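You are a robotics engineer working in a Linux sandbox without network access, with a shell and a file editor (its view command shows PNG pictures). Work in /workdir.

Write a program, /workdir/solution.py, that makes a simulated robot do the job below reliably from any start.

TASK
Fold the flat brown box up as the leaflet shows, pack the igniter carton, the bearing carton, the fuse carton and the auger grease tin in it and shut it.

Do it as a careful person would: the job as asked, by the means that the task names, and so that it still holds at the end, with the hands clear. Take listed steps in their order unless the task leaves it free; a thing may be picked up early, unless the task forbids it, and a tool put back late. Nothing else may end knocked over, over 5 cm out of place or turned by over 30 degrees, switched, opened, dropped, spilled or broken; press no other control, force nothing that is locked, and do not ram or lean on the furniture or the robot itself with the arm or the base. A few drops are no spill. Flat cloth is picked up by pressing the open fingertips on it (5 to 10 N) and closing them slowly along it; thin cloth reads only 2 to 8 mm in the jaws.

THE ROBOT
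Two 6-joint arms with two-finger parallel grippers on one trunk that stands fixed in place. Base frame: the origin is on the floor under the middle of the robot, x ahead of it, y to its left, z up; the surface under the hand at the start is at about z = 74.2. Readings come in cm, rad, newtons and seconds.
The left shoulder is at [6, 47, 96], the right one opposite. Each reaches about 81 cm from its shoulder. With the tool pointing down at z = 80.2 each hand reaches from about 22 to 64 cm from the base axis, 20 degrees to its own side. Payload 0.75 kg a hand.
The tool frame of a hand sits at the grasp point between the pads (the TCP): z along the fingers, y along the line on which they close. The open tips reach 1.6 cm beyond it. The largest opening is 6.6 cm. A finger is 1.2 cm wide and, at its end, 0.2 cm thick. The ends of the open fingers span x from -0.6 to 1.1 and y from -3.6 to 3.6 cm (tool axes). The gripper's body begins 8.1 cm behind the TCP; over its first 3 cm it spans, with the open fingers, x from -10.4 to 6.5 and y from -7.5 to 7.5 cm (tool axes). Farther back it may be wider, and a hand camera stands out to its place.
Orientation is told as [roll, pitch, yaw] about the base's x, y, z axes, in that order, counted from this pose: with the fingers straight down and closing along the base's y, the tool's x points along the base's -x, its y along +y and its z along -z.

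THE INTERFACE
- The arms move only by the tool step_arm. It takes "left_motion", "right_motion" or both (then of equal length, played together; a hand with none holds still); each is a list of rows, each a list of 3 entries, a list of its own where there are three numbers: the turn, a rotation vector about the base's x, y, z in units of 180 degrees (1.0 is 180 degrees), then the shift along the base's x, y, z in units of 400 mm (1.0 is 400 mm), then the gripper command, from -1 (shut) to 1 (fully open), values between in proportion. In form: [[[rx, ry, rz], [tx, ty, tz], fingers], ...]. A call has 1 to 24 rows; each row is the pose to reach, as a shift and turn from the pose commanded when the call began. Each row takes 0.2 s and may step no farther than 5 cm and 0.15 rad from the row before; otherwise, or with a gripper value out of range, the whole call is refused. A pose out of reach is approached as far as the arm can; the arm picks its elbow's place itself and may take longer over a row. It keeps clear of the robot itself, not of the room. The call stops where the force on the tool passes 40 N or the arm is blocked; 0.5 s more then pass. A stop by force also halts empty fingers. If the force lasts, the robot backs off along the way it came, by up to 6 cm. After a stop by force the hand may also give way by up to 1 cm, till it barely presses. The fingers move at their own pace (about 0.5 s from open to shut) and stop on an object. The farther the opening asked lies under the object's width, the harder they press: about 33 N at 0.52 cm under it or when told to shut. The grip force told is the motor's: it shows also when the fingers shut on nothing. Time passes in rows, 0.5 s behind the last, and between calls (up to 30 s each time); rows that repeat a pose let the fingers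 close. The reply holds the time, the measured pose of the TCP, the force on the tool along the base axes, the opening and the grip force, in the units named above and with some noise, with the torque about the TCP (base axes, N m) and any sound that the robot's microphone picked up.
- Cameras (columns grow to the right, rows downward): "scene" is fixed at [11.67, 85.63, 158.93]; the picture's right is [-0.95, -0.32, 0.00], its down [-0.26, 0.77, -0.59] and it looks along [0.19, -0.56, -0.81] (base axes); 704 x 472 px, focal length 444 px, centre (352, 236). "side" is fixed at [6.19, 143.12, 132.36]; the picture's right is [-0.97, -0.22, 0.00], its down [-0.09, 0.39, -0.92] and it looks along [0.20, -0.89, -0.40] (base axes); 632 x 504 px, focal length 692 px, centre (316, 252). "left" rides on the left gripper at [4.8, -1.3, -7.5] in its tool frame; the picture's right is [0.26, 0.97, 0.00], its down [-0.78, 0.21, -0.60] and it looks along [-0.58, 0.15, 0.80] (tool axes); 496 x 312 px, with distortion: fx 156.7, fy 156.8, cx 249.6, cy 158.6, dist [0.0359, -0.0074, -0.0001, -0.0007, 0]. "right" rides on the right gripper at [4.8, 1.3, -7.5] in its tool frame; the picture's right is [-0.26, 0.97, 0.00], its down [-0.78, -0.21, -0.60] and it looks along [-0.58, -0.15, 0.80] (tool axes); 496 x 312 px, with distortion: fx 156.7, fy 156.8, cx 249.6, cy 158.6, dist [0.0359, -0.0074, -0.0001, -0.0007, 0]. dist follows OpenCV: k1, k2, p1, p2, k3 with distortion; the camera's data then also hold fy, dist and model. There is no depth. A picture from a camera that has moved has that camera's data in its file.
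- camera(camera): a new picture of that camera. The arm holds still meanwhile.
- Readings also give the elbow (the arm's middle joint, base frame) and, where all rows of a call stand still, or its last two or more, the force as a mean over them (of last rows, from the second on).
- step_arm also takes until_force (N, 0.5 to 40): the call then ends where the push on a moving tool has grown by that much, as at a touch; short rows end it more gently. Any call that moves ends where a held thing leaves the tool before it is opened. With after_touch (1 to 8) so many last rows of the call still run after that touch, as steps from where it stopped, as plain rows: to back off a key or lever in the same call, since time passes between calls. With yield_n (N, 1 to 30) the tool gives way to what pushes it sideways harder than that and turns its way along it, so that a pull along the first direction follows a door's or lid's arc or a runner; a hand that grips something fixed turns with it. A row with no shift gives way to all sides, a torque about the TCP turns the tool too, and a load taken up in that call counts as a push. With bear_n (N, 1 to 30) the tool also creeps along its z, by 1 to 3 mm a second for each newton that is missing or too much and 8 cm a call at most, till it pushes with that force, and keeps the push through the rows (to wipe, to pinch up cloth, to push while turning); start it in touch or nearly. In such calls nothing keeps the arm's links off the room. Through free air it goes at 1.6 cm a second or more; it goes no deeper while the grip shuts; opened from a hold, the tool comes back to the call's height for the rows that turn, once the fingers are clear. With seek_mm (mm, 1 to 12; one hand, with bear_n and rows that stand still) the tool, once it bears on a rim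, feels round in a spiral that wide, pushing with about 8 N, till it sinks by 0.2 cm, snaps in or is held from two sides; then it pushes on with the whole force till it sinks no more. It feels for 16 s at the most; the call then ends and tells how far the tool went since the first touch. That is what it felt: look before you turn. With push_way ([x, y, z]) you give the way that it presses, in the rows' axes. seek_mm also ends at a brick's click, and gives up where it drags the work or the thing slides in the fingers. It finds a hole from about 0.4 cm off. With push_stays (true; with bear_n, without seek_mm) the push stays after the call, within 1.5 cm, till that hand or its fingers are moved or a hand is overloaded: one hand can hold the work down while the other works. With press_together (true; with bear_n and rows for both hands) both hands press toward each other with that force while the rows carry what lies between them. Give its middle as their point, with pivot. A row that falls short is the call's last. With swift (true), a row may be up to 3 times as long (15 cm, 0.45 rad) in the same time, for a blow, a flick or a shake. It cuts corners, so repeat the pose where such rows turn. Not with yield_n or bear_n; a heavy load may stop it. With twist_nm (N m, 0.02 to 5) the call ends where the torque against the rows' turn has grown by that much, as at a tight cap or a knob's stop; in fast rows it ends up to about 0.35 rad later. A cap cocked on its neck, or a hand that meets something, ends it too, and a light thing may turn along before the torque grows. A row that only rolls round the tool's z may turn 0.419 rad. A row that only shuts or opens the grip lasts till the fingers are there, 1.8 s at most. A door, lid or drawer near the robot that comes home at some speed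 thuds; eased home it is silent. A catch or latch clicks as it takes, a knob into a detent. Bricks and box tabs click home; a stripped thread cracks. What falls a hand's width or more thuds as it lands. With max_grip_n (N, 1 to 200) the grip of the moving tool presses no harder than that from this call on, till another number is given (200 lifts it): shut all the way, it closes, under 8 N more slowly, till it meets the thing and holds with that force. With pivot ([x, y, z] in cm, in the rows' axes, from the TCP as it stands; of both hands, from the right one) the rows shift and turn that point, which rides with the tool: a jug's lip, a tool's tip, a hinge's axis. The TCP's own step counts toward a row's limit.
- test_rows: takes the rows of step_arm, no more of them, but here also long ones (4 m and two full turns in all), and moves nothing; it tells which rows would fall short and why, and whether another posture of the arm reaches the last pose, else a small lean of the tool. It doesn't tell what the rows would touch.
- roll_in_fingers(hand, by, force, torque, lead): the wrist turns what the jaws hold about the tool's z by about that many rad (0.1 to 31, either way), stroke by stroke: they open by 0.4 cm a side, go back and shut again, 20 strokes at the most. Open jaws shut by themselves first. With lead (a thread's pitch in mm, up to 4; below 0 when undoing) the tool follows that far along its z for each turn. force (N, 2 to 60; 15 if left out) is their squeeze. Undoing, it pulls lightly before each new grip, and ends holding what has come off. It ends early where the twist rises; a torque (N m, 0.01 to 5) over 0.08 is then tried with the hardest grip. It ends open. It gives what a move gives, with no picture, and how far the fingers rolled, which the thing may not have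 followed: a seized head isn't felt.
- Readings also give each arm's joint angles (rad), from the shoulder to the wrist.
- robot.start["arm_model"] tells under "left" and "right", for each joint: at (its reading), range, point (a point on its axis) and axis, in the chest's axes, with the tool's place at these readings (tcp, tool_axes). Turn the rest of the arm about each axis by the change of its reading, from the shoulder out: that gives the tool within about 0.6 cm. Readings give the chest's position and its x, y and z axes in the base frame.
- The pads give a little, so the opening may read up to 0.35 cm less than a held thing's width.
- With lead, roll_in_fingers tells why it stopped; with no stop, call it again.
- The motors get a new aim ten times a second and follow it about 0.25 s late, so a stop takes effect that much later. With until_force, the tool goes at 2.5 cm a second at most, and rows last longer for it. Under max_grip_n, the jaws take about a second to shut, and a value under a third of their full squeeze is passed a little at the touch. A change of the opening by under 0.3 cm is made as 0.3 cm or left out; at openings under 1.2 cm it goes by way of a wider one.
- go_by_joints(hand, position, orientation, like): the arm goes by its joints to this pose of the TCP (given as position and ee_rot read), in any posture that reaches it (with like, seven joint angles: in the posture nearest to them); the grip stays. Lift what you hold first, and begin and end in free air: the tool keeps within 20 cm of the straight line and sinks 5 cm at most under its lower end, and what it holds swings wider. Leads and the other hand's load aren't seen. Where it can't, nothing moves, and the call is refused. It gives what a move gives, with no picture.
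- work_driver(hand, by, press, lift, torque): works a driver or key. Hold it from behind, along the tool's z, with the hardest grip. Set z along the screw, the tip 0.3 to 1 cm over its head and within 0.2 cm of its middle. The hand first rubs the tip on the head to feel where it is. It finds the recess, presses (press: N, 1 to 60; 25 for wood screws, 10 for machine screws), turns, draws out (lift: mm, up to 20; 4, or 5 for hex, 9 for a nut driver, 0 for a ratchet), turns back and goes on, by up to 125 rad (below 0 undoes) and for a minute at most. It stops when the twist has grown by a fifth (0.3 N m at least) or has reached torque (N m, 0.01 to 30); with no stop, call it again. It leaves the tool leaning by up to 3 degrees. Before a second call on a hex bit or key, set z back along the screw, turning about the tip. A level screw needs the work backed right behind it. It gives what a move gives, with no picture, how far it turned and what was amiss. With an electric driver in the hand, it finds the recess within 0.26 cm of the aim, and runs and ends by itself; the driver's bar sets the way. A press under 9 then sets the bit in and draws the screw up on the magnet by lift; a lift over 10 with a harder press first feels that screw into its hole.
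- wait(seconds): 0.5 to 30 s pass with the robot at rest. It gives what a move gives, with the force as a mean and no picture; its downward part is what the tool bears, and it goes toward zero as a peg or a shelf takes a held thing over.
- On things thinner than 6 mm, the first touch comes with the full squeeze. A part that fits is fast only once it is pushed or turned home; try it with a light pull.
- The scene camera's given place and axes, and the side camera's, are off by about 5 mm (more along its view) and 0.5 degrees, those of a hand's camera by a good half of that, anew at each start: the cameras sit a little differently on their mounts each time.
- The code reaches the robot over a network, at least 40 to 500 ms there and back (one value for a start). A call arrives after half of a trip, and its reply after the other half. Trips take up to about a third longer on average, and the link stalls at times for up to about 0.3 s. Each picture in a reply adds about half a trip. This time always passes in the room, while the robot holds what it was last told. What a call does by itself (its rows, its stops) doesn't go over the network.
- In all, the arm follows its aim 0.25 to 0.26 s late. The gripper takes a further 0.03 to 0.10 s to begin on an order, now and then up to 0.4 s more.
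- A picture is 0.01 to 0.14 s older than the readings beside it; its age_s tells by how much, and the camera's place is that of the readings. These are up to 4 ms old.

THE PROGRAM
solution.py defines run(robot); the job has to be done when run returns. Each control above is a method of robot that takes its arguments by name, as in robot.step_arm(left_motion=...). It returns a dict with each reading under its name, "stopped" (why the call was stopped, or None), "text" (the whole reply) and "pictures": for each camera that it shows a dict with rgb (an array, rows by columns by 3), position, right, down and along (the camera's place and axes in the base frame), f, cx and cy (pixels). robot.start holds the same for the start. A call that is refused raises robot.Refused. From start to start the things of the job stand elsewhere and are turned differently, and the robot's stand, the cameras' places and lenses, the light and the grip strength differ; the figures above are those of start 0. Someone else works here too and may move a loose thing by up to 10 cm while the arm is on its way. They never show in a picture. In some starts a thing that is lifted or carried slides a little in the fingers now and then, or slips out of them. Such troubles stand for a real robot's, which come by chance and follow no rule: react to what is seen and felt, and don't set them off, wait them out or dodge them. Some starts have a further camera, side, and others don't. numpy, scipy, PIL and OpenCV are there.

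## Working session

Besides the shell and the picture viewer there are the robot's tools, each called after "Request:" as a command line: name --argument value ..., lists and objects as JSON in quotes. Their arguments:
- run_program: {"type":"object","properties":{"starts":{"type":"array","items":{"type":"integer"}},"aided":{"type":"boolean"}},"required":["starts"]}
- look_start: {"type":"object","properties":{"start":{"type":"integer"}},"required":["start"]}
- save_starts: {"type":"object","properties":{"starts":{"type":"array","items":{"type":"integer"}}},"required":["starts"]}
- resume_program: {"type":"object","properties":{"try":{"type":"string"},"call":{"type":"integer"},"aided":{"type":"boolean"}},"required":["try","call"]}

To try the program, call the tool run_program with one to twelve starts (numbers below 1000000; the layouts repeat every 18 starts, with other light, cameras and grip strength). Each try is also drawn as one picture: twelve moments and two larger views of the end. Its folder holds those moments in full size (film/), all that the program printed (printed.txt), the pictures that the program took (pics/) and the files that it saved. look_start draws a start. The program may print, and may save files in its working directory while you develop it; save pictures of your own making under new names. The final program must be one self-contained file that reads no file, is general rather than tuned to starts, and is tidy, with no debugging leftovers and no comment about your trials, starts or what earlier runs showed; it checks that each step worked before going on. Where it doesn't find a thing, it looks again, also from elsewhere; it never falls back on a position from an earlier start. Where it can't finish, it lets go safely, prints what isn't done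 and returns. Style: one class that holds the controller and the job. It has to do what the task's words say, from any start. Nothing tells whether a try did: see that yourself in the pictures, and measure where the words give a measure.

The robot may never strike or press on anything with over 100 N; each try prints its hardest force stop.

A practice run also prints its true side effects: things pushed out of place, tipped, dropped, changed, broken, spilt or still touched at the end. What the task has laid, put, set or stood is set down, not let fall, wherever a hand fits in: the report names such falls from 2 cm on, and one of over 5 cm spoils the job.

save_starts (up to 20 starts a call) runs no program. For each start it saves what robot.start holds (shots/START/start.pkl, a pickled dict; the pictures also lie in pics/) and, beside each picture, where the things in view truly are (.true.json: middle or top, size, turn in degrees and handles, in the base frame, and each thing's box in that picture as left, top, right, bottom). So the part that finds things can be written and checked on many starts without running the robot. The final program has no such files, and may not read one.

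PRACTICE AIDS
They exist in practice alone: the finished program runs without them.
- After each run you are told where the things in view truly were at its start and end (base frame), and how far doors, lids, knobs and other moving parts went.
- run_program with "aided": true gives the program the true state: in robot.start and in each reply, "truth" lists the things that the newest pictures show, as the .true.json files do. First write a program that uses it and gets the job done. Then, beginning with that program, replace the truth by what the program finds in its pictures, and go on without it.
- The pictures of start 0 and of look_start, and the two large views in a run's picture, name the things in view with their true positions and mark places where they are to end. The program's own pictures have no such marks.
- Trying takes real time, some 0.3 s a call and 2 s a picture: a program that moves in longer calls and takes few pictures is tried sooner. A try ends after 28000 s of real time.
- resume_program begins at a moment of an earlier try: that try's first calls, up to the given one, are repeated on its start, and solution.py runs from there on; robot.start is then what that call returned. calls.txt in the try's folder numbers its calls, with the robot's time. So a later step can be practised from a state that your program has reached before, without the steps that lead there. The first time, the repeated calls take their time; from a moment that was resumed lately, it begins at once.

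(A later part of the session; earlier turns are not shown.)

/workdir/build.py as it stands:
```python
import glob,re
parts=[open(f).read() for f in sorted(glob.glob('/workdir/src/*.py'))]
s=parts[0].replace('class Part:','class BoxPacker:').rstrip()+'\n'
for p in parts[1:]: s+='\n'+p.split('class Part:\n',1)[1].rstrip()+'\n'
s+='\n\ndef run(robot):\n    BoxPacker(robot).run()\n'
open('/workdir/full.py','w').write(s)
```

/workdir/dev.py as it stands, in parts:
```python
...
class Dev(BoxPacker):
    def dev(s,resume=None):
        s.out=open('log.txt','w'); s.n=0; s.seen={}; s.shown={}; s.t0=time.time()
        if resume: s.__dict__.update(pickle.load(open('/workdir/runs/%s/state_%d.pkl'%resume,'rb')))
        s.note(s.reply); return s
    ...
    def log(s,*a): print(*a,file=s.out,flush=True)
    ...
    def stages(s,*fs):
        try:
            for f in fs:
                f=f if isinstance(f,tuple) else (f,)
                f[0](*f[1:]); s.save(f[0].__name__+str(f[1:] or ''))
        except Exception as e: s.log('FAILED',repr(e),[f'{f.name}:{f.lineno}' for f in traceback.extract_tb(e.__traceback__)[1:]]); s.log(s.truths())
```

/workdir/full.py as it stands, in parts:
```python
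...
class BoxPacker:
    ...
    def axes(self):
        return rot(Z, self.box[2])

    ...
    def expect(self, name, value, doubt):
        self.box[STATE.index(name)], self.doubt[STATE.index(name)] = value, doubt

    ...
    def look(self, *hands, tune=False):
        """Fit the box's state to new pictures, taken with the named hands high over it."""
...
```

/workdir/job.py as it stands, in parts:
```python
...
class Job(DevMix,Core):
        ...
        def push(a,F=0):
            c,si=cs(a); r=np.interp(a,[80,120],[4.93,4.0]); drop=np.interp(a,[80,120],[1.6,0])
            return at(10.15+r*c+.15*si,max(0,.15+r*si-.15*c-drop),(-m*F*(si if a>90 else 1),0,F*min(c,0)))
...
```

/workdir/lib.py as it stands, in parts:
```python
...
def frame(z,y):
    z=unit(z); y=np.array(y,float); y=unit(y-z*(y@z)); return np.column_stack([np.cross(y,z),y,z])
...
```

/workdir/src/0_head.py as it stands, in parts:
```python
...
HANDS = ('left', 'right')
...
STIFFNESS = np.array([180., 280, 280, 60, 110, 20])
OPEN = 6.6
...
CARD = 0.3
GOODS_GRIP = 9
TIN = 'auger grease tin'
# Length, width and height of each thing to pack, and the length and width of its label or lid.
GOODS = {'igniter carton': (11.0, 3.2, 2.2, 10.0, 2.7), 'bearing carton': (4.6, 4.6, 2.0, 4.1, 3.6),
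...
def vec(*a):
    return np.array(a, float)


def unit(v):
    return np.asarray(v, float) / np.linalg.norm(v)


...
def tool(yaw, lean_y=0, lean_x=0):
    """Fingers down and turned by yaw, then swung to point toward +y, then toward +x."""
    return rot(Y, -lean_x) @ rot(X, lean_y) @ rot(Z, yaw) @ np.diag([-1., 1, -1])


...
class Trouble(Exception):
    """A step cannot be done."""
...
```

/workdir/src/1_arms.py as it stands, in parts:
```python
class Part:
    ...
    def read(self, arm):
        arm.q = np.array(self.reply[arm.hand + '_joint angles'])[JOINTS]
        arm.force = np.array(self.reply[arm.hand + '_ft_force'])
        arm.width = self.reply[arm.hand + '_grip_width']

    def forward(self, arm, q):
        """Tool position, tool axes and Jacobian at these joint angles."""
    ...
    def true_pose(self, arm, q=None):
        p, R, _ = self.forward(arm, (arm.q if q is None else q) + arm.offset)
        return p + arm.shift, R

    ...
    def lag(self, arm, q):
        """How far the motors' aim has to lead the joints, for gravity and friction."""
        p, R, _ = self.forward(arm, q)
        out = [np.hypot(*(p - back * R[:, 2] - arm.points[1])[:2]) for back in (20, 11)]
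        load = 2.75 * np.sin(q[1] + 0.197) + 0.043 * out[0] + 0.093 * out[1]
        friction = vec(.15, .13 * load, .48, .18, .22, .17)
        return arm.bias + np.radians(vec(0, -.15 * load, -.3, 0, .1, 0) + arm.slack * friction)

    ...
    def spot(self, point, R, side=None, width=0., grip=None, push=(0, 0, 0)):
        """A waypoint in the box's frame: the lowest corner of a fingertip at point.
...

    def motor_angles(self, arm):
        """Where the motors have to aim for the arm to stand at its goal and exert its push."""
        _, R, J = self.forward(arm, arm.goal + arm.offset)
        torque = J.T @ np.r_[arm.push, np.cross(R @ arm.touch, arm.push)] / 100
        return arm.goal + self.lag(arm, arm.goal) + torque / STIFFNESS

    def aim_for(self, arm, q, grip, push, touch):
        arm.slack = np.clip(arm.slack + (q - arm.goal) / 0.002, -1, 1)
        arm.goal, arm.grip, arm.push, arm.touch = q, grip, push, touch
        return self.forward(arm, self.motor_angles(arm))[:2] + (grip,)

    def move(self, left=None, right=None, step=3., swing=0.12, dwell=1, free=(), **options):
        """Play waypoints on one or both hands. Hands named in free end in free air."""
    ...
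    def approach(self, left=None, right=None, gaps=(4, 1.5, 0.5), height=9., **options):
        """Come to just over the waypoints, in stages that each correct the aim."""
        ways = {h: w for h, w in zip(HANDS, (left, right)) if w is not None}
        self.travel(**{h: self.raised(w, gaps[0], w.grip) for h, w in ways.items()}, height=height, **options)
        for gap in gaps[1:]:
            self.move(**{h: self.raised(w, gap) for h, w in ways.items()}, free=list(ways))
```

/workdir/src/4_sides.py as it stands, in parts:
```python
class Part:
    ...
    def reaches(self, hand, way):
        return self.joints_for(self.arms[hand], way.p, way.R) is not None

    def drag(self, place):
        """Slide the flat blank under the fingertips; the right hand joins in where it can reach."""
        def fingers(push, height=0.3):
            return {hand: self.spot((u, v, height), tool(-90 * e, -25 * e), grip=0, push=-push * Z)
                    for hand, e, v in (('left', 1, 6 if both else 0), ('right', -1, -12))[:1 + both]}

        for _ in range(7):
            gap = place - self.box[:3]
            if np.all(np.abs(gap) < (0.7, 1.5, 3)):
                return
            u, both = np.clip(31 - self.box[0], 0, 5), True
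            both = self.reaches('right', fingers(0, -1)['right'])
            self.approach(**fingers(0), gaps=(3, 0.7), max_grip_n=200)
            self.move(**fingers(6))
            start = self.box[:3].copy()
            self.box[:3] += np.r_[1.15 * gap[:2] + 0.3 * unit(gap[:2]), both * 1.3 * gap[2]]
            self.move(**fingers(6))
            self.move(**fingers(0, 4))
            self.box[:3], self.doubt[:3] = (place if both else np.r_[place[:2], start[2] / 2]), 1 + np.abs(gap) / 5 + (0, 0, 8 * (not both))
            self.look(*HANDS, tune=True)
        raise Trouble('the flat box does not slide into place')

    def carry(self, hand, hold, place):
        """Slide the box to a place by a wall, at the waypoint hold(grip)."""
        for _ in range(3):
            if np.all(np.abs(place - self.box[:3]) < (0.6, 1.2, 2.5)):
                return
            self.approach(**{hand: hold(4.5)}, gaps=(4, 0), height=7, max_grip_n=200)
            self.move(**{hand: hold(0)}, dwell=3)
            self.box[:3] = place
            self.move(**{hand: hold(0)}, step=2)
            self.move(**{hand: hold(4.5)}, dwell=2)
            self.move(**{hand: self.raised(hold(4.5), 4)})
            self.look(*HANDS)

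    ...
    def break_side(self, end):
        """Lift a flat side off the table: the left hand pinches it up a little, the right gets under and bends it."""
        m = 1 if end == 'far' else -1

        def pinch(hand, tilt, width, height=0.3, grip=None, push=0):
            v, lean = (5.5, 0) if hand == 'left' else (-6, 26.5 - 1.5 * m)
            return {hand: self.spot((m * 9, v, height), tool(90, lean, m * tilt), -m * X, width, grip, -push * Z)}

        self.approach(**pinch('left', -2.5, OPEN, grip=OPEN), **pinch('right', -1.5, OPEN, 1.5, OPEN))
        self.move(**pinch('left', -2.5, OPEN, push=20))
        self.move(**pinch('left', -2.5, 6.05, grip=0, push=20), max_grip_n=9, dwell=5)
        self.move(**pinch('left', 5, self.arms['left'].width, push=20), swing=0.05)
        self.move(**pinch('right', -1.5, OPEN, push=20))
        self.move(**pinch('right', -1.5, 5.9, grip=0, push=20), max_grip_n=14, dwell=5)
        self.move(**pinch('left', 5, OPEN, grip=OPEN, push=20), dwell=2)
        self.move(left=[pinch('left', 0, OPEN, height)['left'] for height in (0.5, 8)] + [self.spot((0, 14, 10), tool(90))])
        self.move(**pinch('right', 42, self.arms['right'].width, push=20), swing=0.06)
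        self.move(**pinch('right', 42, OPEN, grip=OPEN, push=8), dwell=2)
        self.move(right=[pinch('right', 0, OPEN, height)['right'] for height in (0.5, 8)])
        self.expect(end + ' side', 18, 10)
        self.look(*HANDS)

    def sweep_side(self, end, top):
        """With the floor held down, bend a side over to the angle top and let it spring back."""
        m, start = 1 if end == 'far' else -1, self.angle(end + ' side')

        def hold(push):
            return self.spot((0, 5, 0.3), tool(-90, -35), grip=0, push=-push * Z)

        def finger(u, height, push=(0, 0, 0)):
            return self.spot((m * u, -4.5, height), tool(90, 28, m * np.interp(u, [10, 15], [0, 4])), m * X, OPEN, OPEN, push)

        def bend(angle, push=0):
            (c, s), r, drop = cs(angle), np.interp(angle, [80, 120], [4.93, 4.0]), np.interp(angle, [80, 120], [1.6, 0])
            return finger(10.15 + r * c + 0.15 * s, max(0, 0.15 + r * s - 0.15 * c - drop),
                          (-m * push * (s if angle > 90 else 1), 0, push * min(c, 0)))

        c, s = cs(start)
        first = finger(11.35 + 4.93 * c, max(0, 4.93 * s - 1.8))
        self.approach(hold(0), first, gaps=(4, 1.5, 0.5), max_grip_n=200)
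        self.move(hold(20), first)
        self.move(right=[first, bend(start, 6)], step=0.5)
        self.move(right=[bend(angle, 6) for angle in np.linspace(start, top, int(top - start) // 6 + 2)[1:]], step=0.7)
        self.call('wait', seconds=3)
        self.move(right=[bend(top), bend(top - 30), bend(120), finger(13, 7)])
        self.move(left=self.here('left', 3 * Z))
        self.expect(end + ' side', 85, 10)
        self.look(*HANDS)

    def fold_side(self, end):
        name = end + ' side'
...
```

Request:
run_program --starts '[0,3,9,14]' --aided true

```text
start 0: the program ran to its end; ended at 120 s after 72 calls; force stops 1, the hardest at 40 N; side effects: spares box is still touched; picture: runs/059_start0/film.png
truly, at the start (base frame, cm): flat brown box middle [31.2, 32.9, 74.3], turned -3.0 degrees; igniter carton middle [24.9, -4.1, 75.3], turned -105.0 degrees; flat brown box inside top [31.2, 33.0, 74.5], turned -3.0 degrees; bearing carton middle [33.6, -17.2, 75.2], turned 5.0 degrees; fuse carton middle [45.9, 7.2, 75.2], turned 137.0 degrees; auger grease tin middle [47.9, -8.9, 75.3], turned 30.0 degrees; flat brown box front wall middle [30.7, 21.2, 74.3], turned to -0.0 degrees (shut 90.0, open 0.0); flat brown box wall top middle [30.5, 18.5, 74.3], turned to -0.0 degrees (shut 90.0, open 0.0); flat brown box right front ear middle [43.2, 20.5, 74.3], turned to -0.0 degrees (shut 90.0, open 0.0); flat brown box inner wall middle [30.4, 15.7, 74.3], turned to 0.0 degrees (shut 90.0, open 0.0); flat brown box right side middle [43.8, 32.2, 74.3], turned to 0.0 degrees (shut 90.0, open 0.0); flat brown box left front ear middle [18.1, 21.7, 74.3], turned to -0.0 degrees (shut 90.0, open 0.0); flat brown box left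 side middle [18.6, 33.5, 74.3], turned to 0.0 degrees (shut 90.0, open 0.0); box leaflet middle [66.6, 29.3, 87.5], turned -101.0 degrees; flat brown box back wall middle [31.8, 44.5, 74.3], turned to -0.0 degrees (shut 90.0, open 0.0); flat brown box right back ear middle [44.4, 43.8, 74.3], turned to 0.0 degrees (shut 90.0, open 0.0)
truly, at the end (base frame, cm): flat brown box middle [32.2, 28.2, 74.3], turned -3.0 degrees; igniter carton middle [45.9, -22.5, 75.3], turned 180.0 degrees; flat brown box inside top [32.2, 28.4, 74.5], turned -3.0 degrees; bearing carton middle [27.6, -22.5, 75.2], turned 0.0 degrees; fuse carton middle [55.6, -22.1, 75.2], turned 90.0 degrees; auger grease tin middle [35.0, -22.3, 75.3], turned 46.0 degrees; flat brown box front wall middle [31.7, 16.6, 74.3], turned to 0.0 degrees (shut 90.0, open 0.0); flat brown box back wall middle [32.8, 39.9, 74.3], turned to -0.0 degrees (shut 90.0, open 0.0); flat brown box right side middle [44.8, 27.7, 74.4], turned to 0.0 degrees (shut 90.0, open 0.0); flat brown box left side middle [19.6, 28.8, 74.4], turned to 0.3 degrees (shut 90.0, open 0.0); flat brown box wall top middle [31.6, 13.8, 74.3], turned to 0.0 degrees (shut 90.0, open 0.0); flat brown box inner wall middle [31.5, 11.1, 74.4], turned to 0.0 degrees (shut 90.0, open 0.0); flat brown box right front ear middle [44.3, 15.9, 74.4], turned to 0.0 degrees (shut 90.0, open 0.0); flat brown box left front ear middle [19.1, 17.1, 74.4], turned to 0.0 degrees (shut 90.0, open 0.0); flat brown box right back ear middle [45.3, 39.2, 74.4], turned to 0.1 degrees (shut 90.0, open 0.0); flat brown box left back ear middle [20.2, 40.4, 74.4], turned to 0.1 degrees (shut 90.0, open 0.0)
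truly, parts that move: flat brown box front wall turns from 90 (shut) to 0 (open) degrees: -0 at the start, -0 to -0 on the way, 0 at the end; flat brown box wall top turns from 90 (shut) to 0 (open) degrees: -0 at the start, -0 to -0 on the way, 0 at the end; flat brown box right front ear turns from 90 (shut) to 0 (open) degrees: -0 at the start, -0 to -0 on the way, 0 at the end; flat brown box inner wall turns from 90 (shut) to 0 (open) degrees: 0 at the start, 0 to 0 on the way, 0 at the end; flat brown box right side turns from 90 (shut) to 0 (open) degrees: 0 at the start, 0 to 0 on the way, 0 at the end; flat brown box left front ear turns from 90 (shut) to 0 (open) degrees: -0 at the start, -0 to -0 on the way, 0 at the end; flat brown box left side turns from 90 (shut) to 0 (open) degrees: 0 at the start, 0 to 0.3 on the way, 0.3 at the end; flat brown box back wall turns from 90 (shut) to 0 (open) degrees: -0 at the start, -0 to -0 on the way, -0 at the end

start 3: the program ran to its end; ended at 268 s after 168 calls; force stops 1, the hardest at 42 N; side effects: spares box left side is still touched; picture: runs/059_start3/film.png
truly, at the start (base frame, cm): flat brown box middle [33.9, 24.9, 74.3], turned -19.0 degrees; igniter carton middle [33.7, -7.4, 75.3], turned 100.0 degrees; flat brown box inside top [34.0, 25.0, 74.5], turned -19.0 degrees; bearing carton middle [23.4, -6.1, 75.2], turned -85.0 degrees; fuse carton middle [35.3, -20.1, 75.2], turned 176.0 degrees; auger grease tin middle [44.0, -5.2, 75.3], turned 112.0 degrees; flat brown box front wall middle [30.1, 13.9, 74.3], turned to -0.0 degrees (shut 90.0, open 0.0); flat brown box wall top middle [29.1, 11.3, 74.3], turned to -0.0 degrees (shut 90.0, open 0.0); flat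 brown box inner wall middle [28.2, 8.7, 74.3], turned to 0.0 degrees (shut 90.0, open 0.0); flat brown box right front ear middle [41.9, 9.6, 74.3], turned to -0.0 degrees (shut 90.0, open 0.0); flat brown box right side middle [45.8, 20.7, 74.3], turned to 0.0 degrees (shut 90.0, open 0.0); flat brown box left front ear middle [18.1, 18.0, 74.3], turned to -0.0 degrees (shut 90.0, open 0.0); flat brown box left side middle [22.0, 29.1, 74.3], turned to 0.0 degrees (shut 90.0, open 0.0); box leaflet middle [62.9, 17.9, 87.5], turned -101.0 degrees; flat brown box back wall middle [37.8, 35.8, 74.3], turned to -0.0 degrees (shut 90.0, open 0.0); flat brown box right back ear middle [49.7, 31.6, 74.3], turned to 0.0 degrees (shut 90.0, open 0.0)
truly, at the end (base frame, cm): flat brown box middle [39.3, 4.9, 74.3], turned 0.0 degrees; igniter carton middle [26.6, -29.0, 75.3], turned 0.0 degrees; flat brown box inside top [39.3, 5.1, 74.5], turned 0.0 degrees; bearing carton middle [34.6, -22.1, 75.2], turned -180.0 degrees; fuse carton middle [26.9, -23.0, 75.2], turned 180.0 degrees; auger grease tin middle [36.7, -30.1, 75.3], turned 81.0 degrees; flat brown box left front ear middle [26.7, -6.8, 74.4], turned to 0.3 degrees (shut 90.0, open 0.0); flat brown box left side middle [26.7, 4.9, 74.4], turned to 0.0 degrees (shut 90.0, open 0.0); flat brown box left back ear middle [26.7, 16.5, 74.4], turned to 0.4 degrees (shut 90.0, open 0.0); flat brown box front wall middle [39.3, -6.7, 74.4], turned to 0.3 degrees (shut 90.0, open 0.0); flat brown box back wall middle [39.3, 16.6, 74.3], turned to 0.0 degrees (shut 90.0, open 0.0); flat brown box wall top middle [39.3, -9.5, 74.4], turned to 0.1 degrees (shut 90.0, open 0.0); flat brown box inner wall middle [39.3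, -12.2, 74.4], turned to 0.1 degrees (shut 90.0, open 0.0); flat brown box left lid wing middle [27.7, 28.0, 74.4], turned to 0.0 degrees (shut 90.0, open 0.0); flat brown box lid middle [39.3, 27.7, 74.3], turned to -0.0 degrees (shut 90.0, open 0.0); flat brown box right side middle [49.7, 4.9, 76.8], turned to 84.4 degrees (shut 90.0, open 0.0)
truly, parts that move: flat brown box front wall turns from 90 (shut) to 0 (open) degrees: -0 at the start, -0 to 0.3 on the way, 0.3 at the end; flat brown box wall top turns from 90 (shut) to 0 (open) degrees: -0 at the start, -0.1 to 0.1 on the way, 0.1 at the end; flat brown box inner wall turns from 90 (shut) to 0 (open) degrees: 0 at the start, 0 to 0.1 on the way, 0.1 at the end; flat brown box right front ear turns from 90 (shut) to 0 (open) degrees: -0 at the start, -30.1 to -0 on the way, -12.3 at the end; flat brown box right side turns from 90 (shut) to 0 (open) degrees: 0 at the start, 0 to 147.4 on the way, 84.4 at the end; flat brown box left front ear turns from 90 (shut) to 0 (open) degrees: -0 at the start, -0 to 0.3 on the way, 0.3 at the end; flat brown box left side turns from 90 (shut) to 0 (open) degrees: 0 at the start, 0 to 9.4 on the way, 0 at the end; flat brown box back wall turns from 90 (shut) to 0 (open) degrees: -0 at the start, -0.6 to 0.4 on the way, 0 at the end

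start 9: the program ran to its end; ended at 350 s after 185 calls; force stops 0; side effects: none; picture: runs/059_start9/film.png
truly, at the start (base frame, cm): flat brown box middle [28.5, 15.0, 74.3], turned 23.0 degrees; igniter carton middle [35.4, -37.2, 75.3], turned 180.0 degrees; flat brown box inside top [28.4, 15.2, 74.5], turned 23.0 degrees; bearing carton middle [21.9, -25.7, 75.2], turned -153.0 degrees; fuse carton middle [43.8, -10.2, 75.2], turned 83.0 degrees; auger grease tin middle [25.2, -14.2, 75.3], turned -73.0 degrees; flat brown box front wall middle [33.0, 4.3, 74.3], turned to -0.0 degrees (shut 90.0, open 0.0); flat brown box wall top middle [34.0, 1.7, 74.3], turned to -0.0 degrees (shut 90.0, open 0.0); flat brown box inner wall middle [35.1, -0.8, 74.3], turned to -0.0 degrees (shut 90.0, open 0.0); flat brown box right front ear middle [44.6, 9.0, 74.3], turned to -0.0 degrees (shut 90.0, open 0.0); flat brown box right side middle [40.2, 19.8, 74.3], turned to 0.0 degrees (shut 90.0, open 0.0); flat brown box left front ear middle [21.4, -0.7, 74.3], turned to -0.0 degrees (shut 90.0, open 0.0); flat brown box left side middle [16.8, 10.2, 74.3], turned to 0.0 degrees (shut 90.0, open 0.0); flat brown box back wall middle [24.0, 25.8, 74.3], turned to -0.0 degrees (shut 90.0, open 0.0); box leaflet middle [60.7, 19.2, 87.5], turned -87.0 degrees; flat brown box right back ear middle [35.7, 30.5, 74.3], turned to 0.0 degrees (shut 90.0, open 0.0)
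truly, at the end (base frame, cm): flat brown box middle [25.7, 8.6, 74.4], turned -1.0 degrees; igniter carton middle [35.4, -37.2, 75.3], turned 180.0 degrees; flat brown box inside top [25.7, 8.8, 74.5], turned -1.0 degrees; bearing carton middle [21.9, -25.7, 75.2], turned -153.0 degrees; fuse carton middle [30.1, -30.5, 75.2], turned 0.0 degrees; auger grease tin middle [29.3, -22.6, 75.3], turned 157.0 degrees; flat brown box front wall middle [25.4, -3.0, 74.4], turned to 0.2 degrees (shut 90.0, open 0.0); flat brown box wall top middle [25.3, -5.8, 74.4], turned to 0.1 degrees (shut 90.0, open 0.0); flat brown box inner wall middle [25.2, -8.5, 74.4], turned to -0.0 degrees (shut 90.0, open 0.0); flat brown box back wall middle [26.0, 20.2, 74.4], turned to -0.0 degrees (shut 90.0, open 0.0); flat brown box lid middle [26.2, 31.3, 74.3], turned to 0.0 degrees (shut 90.0, open 0.0); flat brown box right front ear middle [37.9, -3.4, 74.8], turned to 0.9 degrees (shut 90.0, open 0.0); flat brown box right back ear middle [38.5, 19.9, 74.7], turned to 0.0 degrees (shut 90.0, open 0.0); flat brown box right lid wing middle [37.9, 31.4, 74.4], turned to 0.5 degrees (shut 90.0, open 0.0); flat brown box left lid wing middle [14.6, 32.0, 74.4], turned to 0.0 degrees (shut 90.0, open 0.0); flat brown box right side middle [38.2, 8.3, 74.7], turned to 8.7 degrees (shut 90.0, open 0.0)
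truly, parts that move: flat brown box front wall turns from 90 (shut) to 0 (open) degrees: -0 at the start, -0 to 0.3 on the way, 0.2 at the end; flat brown box wall top turns from 90 (shut) to 0 (open) degrees: -0 at the start, -0 to 0.2 on the way, 0.1 at the end; flat brown box inner wall turns from 90 (shut) to 0 (open) degrees: -0 at the start, -0 to -0 on the way, -0 at the end; flat brown box right front ear turns from 90 (shut) to 0 (open) degrees: -0 at the start, -0 to 1 on the way, 0.9 at the end; flat brown box right side turns from 90 (shut) to 0 (open) degrees: 0 at the start, -0.1 to 10 on the way, 8.7 at the end; flat brown box left front ear turns from 90 (shut) to 0 (open) degrees: -0 at the start, -0 to 0.1 on the way, 0 at the end; flat brown box left side turns from 90 (shut) to 0 (open) degrees: 0 at the start, 0 to 0.1 on the way, 0.1 at the end; flat brown box back wall turns from 90 (shut) to 0 (open) degrees: -0 at the start, -0 to 0.2 on the way, -0 at the end

start 14: the program ran to its end; ended at 81 s after 49 calls; force stops 1, the hardest at 40 N; side effects: spares box is still touched; picture: runs/059_start14/film.png
truly, at the start (base frame, cm): flat brown box middle [33.8, 18.7, 74.3], turned -8.0 degrees; igniter carton middle [28.4, -12.2, 75.3], turned 178.0 degrees; flat brown box inside top [33.8, 18.9, 74.5], turned -8.0 degrees; bearing carton middle [46.9, -18.8, 75.2], turned 10.0 degrees; fuse carton middle [31.9, -29.4, 75.2], turned 56.0 degrees; auger grease tin middle [42.3, -9.3, 75.3], turned 148.0 degrees; flat brown box right side middle [46.3, 16.9, 74.3], turned to 0.0 degrees (shut 90.0, open 0.0); flat brown box front wall middle [32.1, 7.2, 74.3], turned to -0.0 degrees (shut 90.0, open 0.0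); box leaflet middle [60.8, 16.9, 87.5], turned -92.0 degrees; flat brown box back wall middle [35.5, 30.2, 74.3], turned to -0.0 degrees (shut 90.0, open 0.0); flat brown box right front ear middle [44.6, 5.3, 74.3], turned to -0.0 degrees (shut 90.0, open 0.0); flat brown box wall top middle [31.7, 4.5, 74.3], turned to -0.0 degrees (shut 90.0, open 0.0); flat brown box right back ear middle [48.0, 28.3, 74.3], turned to 0.0 degrees (shut 90.0, open 0.0); flat brown box inner wall middle [31.3, 1.8, 74.3], turned to 0.0 degrees (shut 90.0, open 0.0); flat brown box left side middle [21.3, 20.6, 74.3], turned to 0.0 degrees (shut 90.0, open 0.0); flat brown box left front ear middle [19.6, 9.0, 74.3], turned to -0.0 degrees (shut 90.0, open 0.0)
truly, at the end (base frame, cm): flat brown box middle [33.7, 15.4, 74.3], turned -8.0 degrees; igniter carton middle [27.1, -37.8, 75.3], turned 179.0 degrees; flat brown box inside top [33.7, 15.5, 74.5], turned -8.0 degrees; bearing carton middle [26.4, -22.6, 75.2], turned 0.0 degrees; fuse carton middle [31.9, -29.4, 75.2], turned 56.0 degrees; auger grease tin middle [36.4, -22.8, 75.3], turned 138.0 degrees; flat brown box front wall middle [32.1, 3.8, 74.4], turned to 0.0 degrees (shut 90.0, open 0.0); flat brown box wall top middle [31.8, 1.1, 74.4], turned to 0.0 degrees (shut 90.0, open 0.0); flat brown box inner wall middle [31.4, -1.6, 74.4], turned to 0.0 degrees (shut 90.0, open 0.0); flat brown box back wall middle [35.3, 26.9, 74.3], turned to 0.0 degrees (shut 90.0, open 0.0); flat brown box left front ear middle [19.6, 5.4, 74.4], turned to 0.1 degrees (shut 90.0, open 0.0); flat brown box right front ear middle [44.6, 2.0, 74.4], turned to 0.3 degrees (shut 90.0, open 0.0); flat brown box right back ear middle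 [47.7, 25.1, 74.4], turned to 0.1 degrees (shut 90.0, open 0.0); flat brown box right side middle [46.2, 13.7, 74.4], turned to 0.1 degrees (shut 90.0, open 0.0); flat brown box left back ear middle [22.8, 28.5, 74.4], turned to 0.0 degrees (shut 90.0, open 0.0); flat brown box left side middle [21.2, 17.0, 74.4], turned to 0.1 degrees (shut 90.0, open 0.0)
truly, parts that move: flat brown box right side turns from 90 (shut) to 0 (open) degrees: 0 at the start, 0 to 0.1 on the way, 0.1 at the end; flat brown box front wall turns from 90 (shut) to 0 (open) degrees: -0 at the start, -0 to -0 on the way, 0 at the end; flat brown box back wall turns from 90 (shut) to 0 (open) degrees: -0 at the start, -0 to -0 on the way, 0 at the end; flat brown box right front ear turns from 90 (shut) to 0 (open) degrees: -0 at the start, -0 to 0.3 on the way, 0.3 at the end; flat brown box wall top turns from 90 (shut) to 0 (open) degrees: -0 at the start, -0 to 0.1 on the way, 0 at the end; flat brown box right back ear turns from 90 (shut) to 0 (open) degrees: 0 at the start, 0 to 0.1 on the way, 0.1 at the end; flat brown box inner wall turns from 90 (shut) to 0 (open) degrees: 0 at the start, 0 to 0 on the way, 0 at the end; flat brown box left side turns from 90 (shut) to 0 (open) degrees: 0 at the start, 0 to 0.1 on the way, 0.1 at the end
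```

```bash
cd /workdir && for d in $(ls -d runs/* | tail -4); do echo $d; cat $d/log.txt | cut -c1-200; done
```

```text
runs/059_start0
== prepare saved 12 clock None real 19
== clear_the_table saved 68 clock None real 102
   >> 72 stopped in row 4 (left hand): the force on the tool passed its limit at 40 N (the readings are from after the stop); the commanded pose is now the measured one
FAILED Trouble('stopped in row 4 (left hand): the force on the tool passed its limit at 40 N (the readings are from after the stop); the commanded pose is now the measured one') ['<lambda>:5', 'drag:8
x=32.2 y=28.2 yaw=-2.65
runs/059_start14
== prepare saved 12 clock None real 19
== clear_the_table saved 45 clock None real 70
   >> 49 stopped in row 4 (left hand): the force on the tool passed its limit at 40 N (the readings are from after the stop); the commanded pose is now the measured one
FAILED Trouble('stopped in row 4 (left hand): the force on the tool passed its limit at 40 N (the readings are from after the stop); the commanded pose is now the measured one') ['<lambda>:5', 'drag:8
x=33.7 y=15.3 yaw=-7.74
runs/059_start3
== prepare saved 12 clock None real 18
== clear_the_table saved 57 clock None real 84
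#67 drag 32.3 7.7 -11.1 e[ 0.4  0.  -0.1] q=0.99
#77 drag 32.8 7.2 -7.1 e[0.5 0.  0.1] q=1.00
#87 drag 32.8 7.2 -4.7 e[0.4 0.  0.1] q=1.00
#97 drag 32.6 7.5 -2.9 e[0.4 0.1 0. ] q=0.99
== <lambda> saved 97 clock None real 145
#114 calibrate 32.5 7.5 -2.8 e[0.3 0.1 0.2] q=1.00
== calibrate saved 114 clock None real 170
#133 break_side 31.4 7.8 -2.4 e[0.3 0.2 0.6] q=0.99 fS=20
#148 sweep_side 31.2 7.9 -2.7 e[0.3 0.1 0.2] q=0.93 fS=85 fFE=0(-12) fBE=0(-12)
== fold_side('far',) saved 148 clock None real 235
#159 carry 39.6 5.0 -0.1 e[0.3 0.1 0.2] q=0.89
== <lambda> saved 159 clock None real 249
   >> 168 stopped in row 3 (right hand): the force on the tool passed its limit at 42 N (the readings are from after the stop); the commanded pose is now the measured one
FAILED Trouble('stopped in row 3 (right hand): the force on the tool passed its limit at 42 N (the readings are from after the stop); the commanded pose is now the measured one') ['fold_side:926', 'br
x=39.3 y=4.9 fS=84.4 fFE=-12.3 fBE=-12.2
runs/059_start9
== prepare saved 12 clock None real 21
== clear_the_table saved 35 clock None real 63
#45 drag 33.2 7.3 7.9 e[ 0.1 -0.5 -0.1] q=0.98
#55 drag 33.0 7.2 6.6 e[ 0.1 -0.5 -0.4] q=0.96
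#65 drag 32.9 7.2 5.7 e[ 0.1 -0.5 -0.2] q=0.97
#75 drag 32.8 7.2 4.7 e[ 0.1 -0.6 -0.3] q=0.96
#85 drag 32.6 7.3 3.8 e[ 0.1 -0.6 -0.2] q=0.95
#95 drag 32.5 7.2 3.0 e[ 0.  -0.5 -0.2] q=0.96
== <lambda> saved 95 clock None real 160
#112 calibrate 32.6 7.2 3.0 e[ 0.1 -0.5 -0.2] q=1.00
== calibrate saved 112 clock None real 186
#131 break_side 31.6 7.1 2.9 e[ 0.1 -0.6 -0.3] q=0.97
#149 break_side 30.4 7.3 2.8 e[ 0.1 -0.5 -0.1] q=0.96
#167 break_side 26.8 8.1 -1.2 e[ 0.1 -0.5 -0.2] q=0.97
#185 break_side 25.7 8.1 -1.8 e[ 0.  -0.5 -0.4] q=0.96 fS=9
FAILED Trouble('the far side does not come up') ['fold_side:928']
x=25.7 y=8.6 yaw=-1.36 fS=8.7
```

```bash
cd /workdir && cat > tx.py <<'E'
import sys,glob,re
d=sorted(glob.glob(f'/workdir/runs/{sys.argv[1]}*'))[-1]; a,b=int(sys.argv[2]),int(sys.argv[3]); hands=sys.argv[4] if len(sys.argv)>4 else 'lr'
last=None
for l in open(d+'/texts.txt'):
    m=re.match(r"(\d+) (\S+) (\S+) (\{.*\}) ?(.*)",l)
    if not m or not a<=int(m[1])<=b or m[2]=='camera': continue
    H=eval(m[4]); T=dict(x.split('=') for x in m[5].split()); ch=' '.join(f'{k}={v}' for k,v in T.items() if not last or last.get(k)!=v); last=T
    print(m[1],m[3][:9],*[h[0].upper()+' %.1f %.1f %.1f'%tuple(v[0])+' F%d,%d,%d'%tuple(v[1])+' w%.2f'%v[2] for h,v in H.items() if h[0] in hands],ch)
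E
python3 tx.py 059_start0 69 72 l; python3 tx.py 059_start14 46 49 l;  python3 tx.py 059_start9 113 127; python3 tx.py 059_start3 115 129;  python3 tx.py 059_start3 160 168
```

```text
69 move L 0.1 -0.1 3.5 F0,1,2 w0.00 x=31.2 y=32.9 yaw=-2.93
70 move L -0.1 0.0 1.0 F0,0,3 w0.00 
71 move L 0.1 0.0 0.6 F-5,2,20 w0.00 x=31.3 y=32.8
72 move L -2.0 23.8 0.6 F1,-3,4 w0.00 x=32.2 y=28.2 yaw=-2.65
46 move L 0.0 6.0 3.3 F1,1,1 w0.00 x=33.8 y=18.7 yaw=-8.31
47 move L 0.1 6.0 1.0 F3,-1,2 w0.00 
48 move L 0.0 6.2 0.6 F-2,8,23 w0.00 
49 move L 3.7 15.7 0.8 F1,-3,2 w0.00 x=33.7 y=15.3 yaw=-7.74
113 move L 11.9 16.8 13.6 F-4,3,-1 w6.55 R 4.9 -9.8 11.4 F-5,-4,0 w6.59 x=32.5 y=7.7 yaw=3.22
114 move L 8.9 5.6 4.3 F0,-1,1 w6.55 R 8.9 -6.2 5.4 F1,0,2 w6.59 
115 move L 8.9 5.6 1.8 F-4,3,2 w6.55 R 8.8 -6.2 2.8 F1,2,1 w6.59 
116 move L 9.0 5.5 0.7 F-3,3,2 w6.55 R 9.1 -5.8 2.2 F-2,-2,1 w6.59 
117 move L 9.0 5.6 0.4 F-2,2,29 w6.42 R 9.2 -5.8 2.3 F-1,0,1 w6.59 
118 move L 9.1 5.7 0.4 F9,-5,10 w5.93 R 9.2 -5.8 2.3 F-1,-2,1 w6.59 
119 move L 9.2 5.7 0.4 F8,-6,12 w5.89 R 9.1 -5.8 2.1 F-1,-2,1 w6.59 fS=9.2
120 move L 9.1 5.6 0.4 F8,-4,11 w5.89 R 8.8 -6.5 0.2 F-1,-5,28 w6.59 yaw=3.72 fS=9.4
121 move L 9.2 5.8 0.4 F4,-2,7 w4.67 R 9.1 -6.5 0.2 F2,0,5 w5.05 x=31.9 yaw=4 fS=8.3
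122 move L 9.0 5.8 0.4 F-6,7,23 w6.59 R 9.1 -6.5 0.3 F7,3,9 w4.22 x=31.6 fS=8
123 move L -0.1 14.0 9.8 F3,-3,-1 w6.59 R 9.0 -6.5 0.3 F6,2,9 w4.20 fS=7.9
124 move L -0.2 14.0 9.8 F2,-3,-1 w6.59 R 8.5 -6.8 -1.0 F2,1,7 w0.00 x=31.7 y=7.4 yaw=3.22
125 move L -0.2 13.9 9.8 F2,-2,-1 w6.59 R 9.2 -6.0 0.8 F-2,-2,1 w6.59 x=31.4 y=7.6 yaw=2.93
126 move L -0.2 14.0 9.9 F2,-2,-1 w6.59 R 9.3 -6.0 8.0 F-1,0,-2 w6.59 x=31.5 y=7.7 yaw=3.22
127 move L 0.9 14.9 21.8 F0,0,-3 w6.59 R -1.7 -12.0 21.9 F3,3,0 w6.59 
115 move L 10.8 16.8 13.6 F-4,3,0 w6.59 R 5.3 -9.9 11.1 F-4,-5,1 w6.58 x=32.2 y=7.4 yaw=-2.93
116 move L 8.8 5.6 4.2 F3,-1,2 w6.59 R 9.0 -6.2 5.2 F0,1,2 w6.58 
117 move L 8.8 5.5 1.7 F-3,2,1 w6.59 R 9.1 -6.1 3.0 F-4,-4,2 w6.58 
118 move L 9.0 5.5 0.8 F-4,3,2 w6.59 R 8.8 -6.0 1.8 F0,0,1 w6.58 
119 move L 9.1 5.6 0.4 F-1,2,26 w6.54 R 8.8 -6.0 1.8 F0,0,2 w6.58 
120 move L 9.0 5.5 0.4 F4,-4,10 w5.98 R 8.8 -6.0 1.8 F0,-1,1 w6.58 
121 move L 9.1 5.5 0.5 F6,-6,10 w5.95 R 8.7 -6.1 1.6 F0,-1,1 w6.58 fS=9.5
122 move L 9.1 5.6 0.4 F6,-4,10 w5.92 R 8.5 -6.5 0.2 F-10,-12,26 w6.60 fS=9.6
123 move L 9.2 5.8 0.4 F6,-2,10 w4.67 R 8.8 -6.4 0.2 F5,4,6 w5.86 x=31.8 y=7.2 yaw=-1.86 fS=9.8
124 move L 9.1 5.8 0.5 F-4,5,21 w6.56 R 8.9 -6.5 0.2 F7,6,8 w5.12 x=31.5 yaw=-1.07 fS=9.1
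125 move L -0.1 13.9 10.0 F3,-2,-1 w6.58 R 9.0 -6.5 0.3 F5,3,8 w4.58 x=31.4 yaw=-1.86 fS=8.1
126 move L -0.2 14.0 9.9 F3,-2,-2 w6.58 R 9.3 -6.6 0.4 F-2,-7,24 w4.48 y=7.3 yaw=-3.72 fS=49.2
127 move L -0.2 13.9 9.9 F4,-3,0 w6.58 R 9.0 -6.1 0.4 F-1,-1,0 w6.58 x=31.1 y=7.7 yaw=-2.93 fS=20
128 move L -0.2 13.9 9.9 F2,-2,-1 w6.58 R 9.2 -6.0 8.2 F-1,1,-2 w6.58 y=7.6
129 move L -0.7 15.0 22.0 F0,0,-2 w6.58 R -0.4 -12.2 22.0 F3,5,0 w6.58 
160 move L -9.0 5.6 4.4 F0,0,1 w6.59 R -9.0 -6.0 5.4 F1,1,1 w6.58 x=39.3 y=4.9 fS=85 fFE=-12.3 fBE=-12.2
161 move L -9.0 5.3 1.9 F0,-1,2 w6.59 R -9.0 -6.0 3.1 F1,0,2 w6.58 
162 move L -8.9 5.4 0.9 F-1,-1,1 w6.59 R -9.0 -5.8 2.1 F-1,-3,2 w6.58 
163 move L -9.1 5.7 0.4 F1,0,31 w6.58 R -8.9 -5.8 2.1 F-2,-3,2 w6.58 fS=84.8
164 move L -9.0 5.6 0.5 F-6,8,22 w5.89 R -8.9 -5.7 2.2 F-1,-2,2 w6.58 x=39.2 fS=84.5
165 move L -9.1 5.6 0.5 F-5,8,23 w5.86 R -8.9 -5.7 2.2 F-1,-2,2 w6.58 nS=9.2
166 move L -9.1 5.7 0.4 F-6,8,23 w5.86 R -9.4 -6.3 0.3 F-4,-9,33 w6.50 
167 move L -9.0 5.7 0.4 F-5,7,23 w5.86 R -9.3 -6.2 0.3 F-8,-16,31 w5.53 nS=9.4
168 move L -9.1 5.7 0.5 F-2,2,1 w6.54 R -9.3 -6.2 0.4 F-1,0,0 w6.53 x=39.3 fS=84.4
```

```bash
cd /workdir && python3 tx.py 059_start9 38 61; python3 tx.py 059_start3 135 144
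```

```text
38 move L 2.4 6.1 0.4 F-7,8,14 w0.00 R 2.2 -12.0 0.2 F-3,-5,9 w0.00 x=28.5 y=15 yaw=22.7
39 move L 2.3 5.9 0.5 F-7,6,14 w0.00 R 2.3 -12.0 0.3 F4,5,1 w0.00 x=33.1 y=7.7 yaw=8.02
40 move L 2.3 6.0 3.9 F0,1,-3 w0.00 R 2.3 -12.2 3.8 F0,0,-2 w0.00 y=7.8
41 move L 0.1 15.0 21.7 F4,-2,0 w6.55 R -0.9 -12.0 22.1 F1,1,-1 w6.59 
46 move L -0.0 6.0 3.6 F1,0,2 w0.00 R -0.1 -12.1 3.1 F1,1,2 w0.00 
47 move L -0.0 6.0 1.1 F2,0,2 w0.00 R 0.1 -12.0 0.9 F0,1,2 w0.00 
48 move L -0.1 6.1 0.4 F-7,9,15 w0.00 R -0.2 -12.1 0.2 F-4,-7,9 w0.00 y=7.7
49 move L -0.1 5.8 0.4 F-6,4,14 w0.00 R 0.4 -12.3 0.3 F5,2,2 w0.00 x=33 y=7.6 yaw=6.96
50 move L 0.2 6.0 3.8 F-1,0,-3 w0.00 R -0.2 -12.1 3.8 F0,1,-4 w0.00 x=32.9 y=7.7
51 move L 0.2 14.8 22.0 F1,0,-2 w6.59 R -1.0 -12.0 22.0 F0,0,-2 w6.59 
56 move L -0.1 6.0 3.5 F1,0,2 w0.00 R -0.1 -12.1 3.4 F0,1,1 w0.00 
57 move L -0.1 6.0 1.1 F0,-1,3 w0.00 R 0.1 -12.0 1.1 F-2,-2,2 w0.00 
58 move L -0.2 6.0 0.5 F-8,9,16 w0.00 R -0.1 -12.1 0.2 F-2,-4,9 w0.00 x=33
59 move L -0.2 5.7 0.5 F-6,2,12 w0.00 R 0.4 -12.2 0.3 F5,2,2 w0.00 x=32.8 y=7.6 yaw=5.88
60 move L 0.2 6.1 3.7 F0,0,-2 w0.00 R -0.0 -12.1 4.0 F0,0,-3 w0.00 y=7.7
61 move L 0.3 14.9 21.6 F0,-1,-3 w6.59 R -1.0 -11.9 22.0 F0,1,-2 w6.59 
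135 move L -0.0 4.9 1.9 F-1,1,2 w0.00 R 15.8 -4.5 1.4 F1,1,1 w6.58 x=31.1 y=7.6 yaw=-2.93 fS=20
136 move L 0.1 4.9 0.9 F-1,1,3 w0.00 R 16.1 -4.4 0.7 F-4,-4,2 w6.59 yaw=-2.65
137 move L 0.0 5.0 0.5 F-7,7,26 w0.00 R 16.2 -4.3 0.6 F1,0,12 w6.59 y=7.7
138 move L 0.0 5.0 0.5 F-7,7,28 w0.00 R 14.8 -4.3 0.7 F10,6,0 w6.60 y=7.6 fS=20.9
139 move L 0.0 4.8 0.6 F-5,3,24 w0.00 R 7.1 -4.5 2.6 F3,-3,16 w6.60 x=31 yaw=-2.93 fS=142 fFE=-15.1 fBE=-15
140 move L 0.0 4.9 0.5 F-5,5,26 w0.00 R 7.0 -4.4 2.6 F3,-2,16 w6.60 fS=144 fFE=-20.8 fBE=-20.8
141 fold_side L 0.0 4.9 0.5 F-5,5,27 w0.00 R 6.8 -4.4 2.3 F3,-1,14 w6.60 fS=147 fFE=-30.1 fBE=-30.1
142 move L 0.0 4.9 0.5 F-5,4,26 w0.00 R 12.9 -4.6 7.0 F-4,-4,0 w6.58 fS=84.5 fFE=-12.3 fBE=-12.2
143 move L -0.3 5.2 3.0 F1,-1,-3 w0.00 R 13.0 -4.6 7.1 F-4,-4,0 w6.58 x=30.9 y=7.8
144 move L -0.5 15.0 22.0 F0,0,-3 w6.59 R -0.6 -12.2 22.0 F3,3,0 w6.58 
```

```bash
cd /workdir && python3 - <<'E'
p='src/1_arms.py'; s=open(p).read()
s=s.replace('''    def motor_angles(self, arm):
        """Where the motors have to aim for the arm to stand at its goal and exert its push."""
        _, R, J = self.forward(arm, arm.goal + arm.offset)
        torque = J.T @ np.r_[arm.push, np.cross(R @ arm.touch, arm.push)] / 100
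        return arm.goal + self.lag(arm, arm.goal) + torque / STIFFNESS

    def aim_for(self, arm, q, grip, push, touch):
        arm.slack = np.clip(arm.slack + (q - arm.goal) / 0.002, -1, 1)
        arm.goal, arm.grip, arm.push, arm.touch = q, grip, push, touch
''','''    def wind_up(self, arm):
        """How far each joint yields under the arm's push."""
        _, R, J = self.forward(arm, arm.goal + arm.offset)
        return J.T @ np.r_[arm.push, np.cross(R @ arm.touch, arm.push)] / 100 / STIFFNESS

    def motor_angles(self, arm):
        """Where the motors have to aim for the arm to stand at its goal and exert its push."""
        return arm.goal + self.lag(arm, arm.goal) + self.wind_up(arm)

    def aim_for(self, arm, q, grip, push, touch):
        """The next row. Friction is made up for along a joint's motion, or along a firm push where it hardly moves."""
        step = q - arm.goal
        arm.goal, arm.grip, arm.push, arm.touch = q, grip, push, touch
        arm.slack = np.clip(arm.slack + step / 0.002, -1, 1)
        if np.linalg.norm(push) > FIRM:
            arm.slack = np.where(np.abs(step) < 0.012, np.clip(self.wind_up(arm) / 0.005, -1, 1), arm.slack)
''')
s+='''
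    def tip(self, hand):
        """Where a hand's point of contact is, in the box's frame."""
        p, R = self.true_pose(self.arms[hand])
        return self.axes.T @ (p + R @ self.arms[hand].touch - self.origin)

    def bear(self, **ways):
        """Set fingertips down softly, then push as the waypoints say from where they came to rest."""
        self.move(**{h: SimpleNamespace(**{**vars(w), 'push': 6 * unit(w.push)}) for h, w in ways.items()})
        for hand, way in ways.items():
            way.p = self.origin + self.axes @ self.tip(hand) - way.R @ way.touch - 0.03 * Z
        self.move(**ways)
'''
open(p,'w').write(s)
p='src/0_head.py'; s=open(p).read()
s=s.replace("GOODS_GRIP = 9\n","GOODS_GRIP = 9\nFIRM = 10.5\n")
open(p,'w').write(s)
p='src/4_sides.py'; s=open(p).read()
a=s.index("    def drag"); b=s.index("    def carry")
s=s[:a]+'''    def drag(self, place):
        """Slide the flat blank under the fingertips; the right hand joins in where it can reach."""
        def finger(hand, point, push):
            return self.spot(point, tool(-90) if hand == 'left' else tool(90, 25), grip=0, push=-push * Z)

        for _ in range(7):
            gap = place - self.box[:3]
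            if np.all(np.abs(gap) < (0.7, 1.5, 3)):
                return
            u = np.clip(31 - self.box[0], 0, 5)
            both = self.reaches('right', finger('right', (u, -12, -1), 0))
            points = {'left': (u, 6, CARD), 'right': (u, -12, CARD)} if both else {'left': (u, 4, CARD)}
            self.approach(**{hand: finger(hand, point, 0) for hand, point in points.items()}, gaps=(3, 0.7), max_grip_n=200)
            self.bear(**{hand: finger(hand, point, 11) for hand, point in points.items()})
            points, start = {hand: self.tip(hand) for hand in points}, self.box[:3].copy()
            self.box[:3] += np.r_[1.05 * gap[:2] + 0.3 * unit(gap[:2]), both * (gap[2] + np.clip(gap[2], -3, 3))]
            self.move(**{hand: finger(hand, point, 11) for hand, point in points.items()}, step=2)
            self.move(**{hand: finger(hand, point + 4 * Z, 0) for hand, point in points.items()})
            self.box[:3], self.doubt[:3] = (place if both else np.r_[place[:2], start[2] / 2]), 1 + np.abs(gap) / 5 + (0, 0, 8 * (not both))
            self.look(*HANDS, tune=True)
        raise Trouble('the flat box does not slide into place')

'''+s[b:]
a=s.index("        m = 1 if end == 'far' else -1\n\n        def pinch"); b=s.index("    def sweep_side")
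s=s[:a]+'''        m = 1 if end == 'far' else -1
        pivots = {'left': vec(m * 9, 5.5, CARD), 'right': vec(m * 9, -6, CARD)}

        def pinch(hand, tilt, width, rise=0., grip=None, push=15):
            R = tool(90, 0 if hand == 'left' else 26.5 - 1.5 * m, m * tilt)
            return {hand: self.spot(pivots[hand] + rise * Z, R, -m * X, width, grip, -push * (rise == 0) * Z)}

        def shut(hand, tilt, force):
            self.bear(**pinch(hand, tilt, OPEN))
            pivots[hand] = self.tip(hand)
            self.move(**pinch(hand, tilt, 15.05 - abs(pivots[hand][0]), grip=0), max_grip_n=force, dwell=5)
            pivots[hand] = self.tip(hand) + m * (15.05 - abs(pivots[hand][0]) - self.arms[hand].width) / 2 * X
            return self.arms[hand].width

        self.approach(**pinch('left', -2.5, OPEN, grip=OPEN), **pinch('right', -1.5, OPEN, 0.5, OPEN))
        self.move(**pinch('left', 5, shut('left', -2.5, 9)), swing=0.05)
        width = shut('right', -1.5, self.PINCH)
        self.move(**pinch('left', 5, OPEN, grip=OPEN), dwell=2)
        self.move(left=[pinch('left', 0, OPEN, rise)['left'] for rise in (0.3, 8)] + [self.spot((0, 14, 10), tool(90))])
        self.move(**pinch('right', 42, width), swing=0.06)
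        self.move(**pinch('right', 42, OPEN, grip=OPEN, push=8), dwell=2)
        self.move(right=[pinch('right', 0, OPEN, rise)['right'] for rise in (0.3, 8)])
        self.expect(end + ' side', 18, 10)
        self.look(*HANDS)

'''+s[b:]
s=s.replace("        self.move(hold(20), first)\n","        self.bear(left=hold(15))\n")
s=s.replace("        self.expect(end + ' side', 85, 10)\n","        self.expect(end + ' side', 85, 10)\n        for ear in (' front ear', ' back ear'):\n            self.expect(end + ear, -10, 6)\n")
open(p,'w').write(s)
E
python3 build.py; cat > solution.py <<'E'
import sys; sys.path.insert(0,'/workdir')
from dev import *
def run(robot):
    s=Dev(robot).dev(('059_start9',112)); s.PINCH=10
    s.stages((s.fold_side,'far'),lambda:s.carry('left',s.far_wall,s.stations['near']),(s.fold_side,'near'))
E
cat > L.sh <<'E'
cd /workdir; for d in $(ls -d runs/* | tail -${1:-1}); do echo $d; cut -c1-${2:-230} $d/log.txt | sed 's/ clock None//; s/(the readings are from after the stop); the commanded pose is now the measured one//'; done
E
chmod +x L.sh
```

```text
(no output)
```

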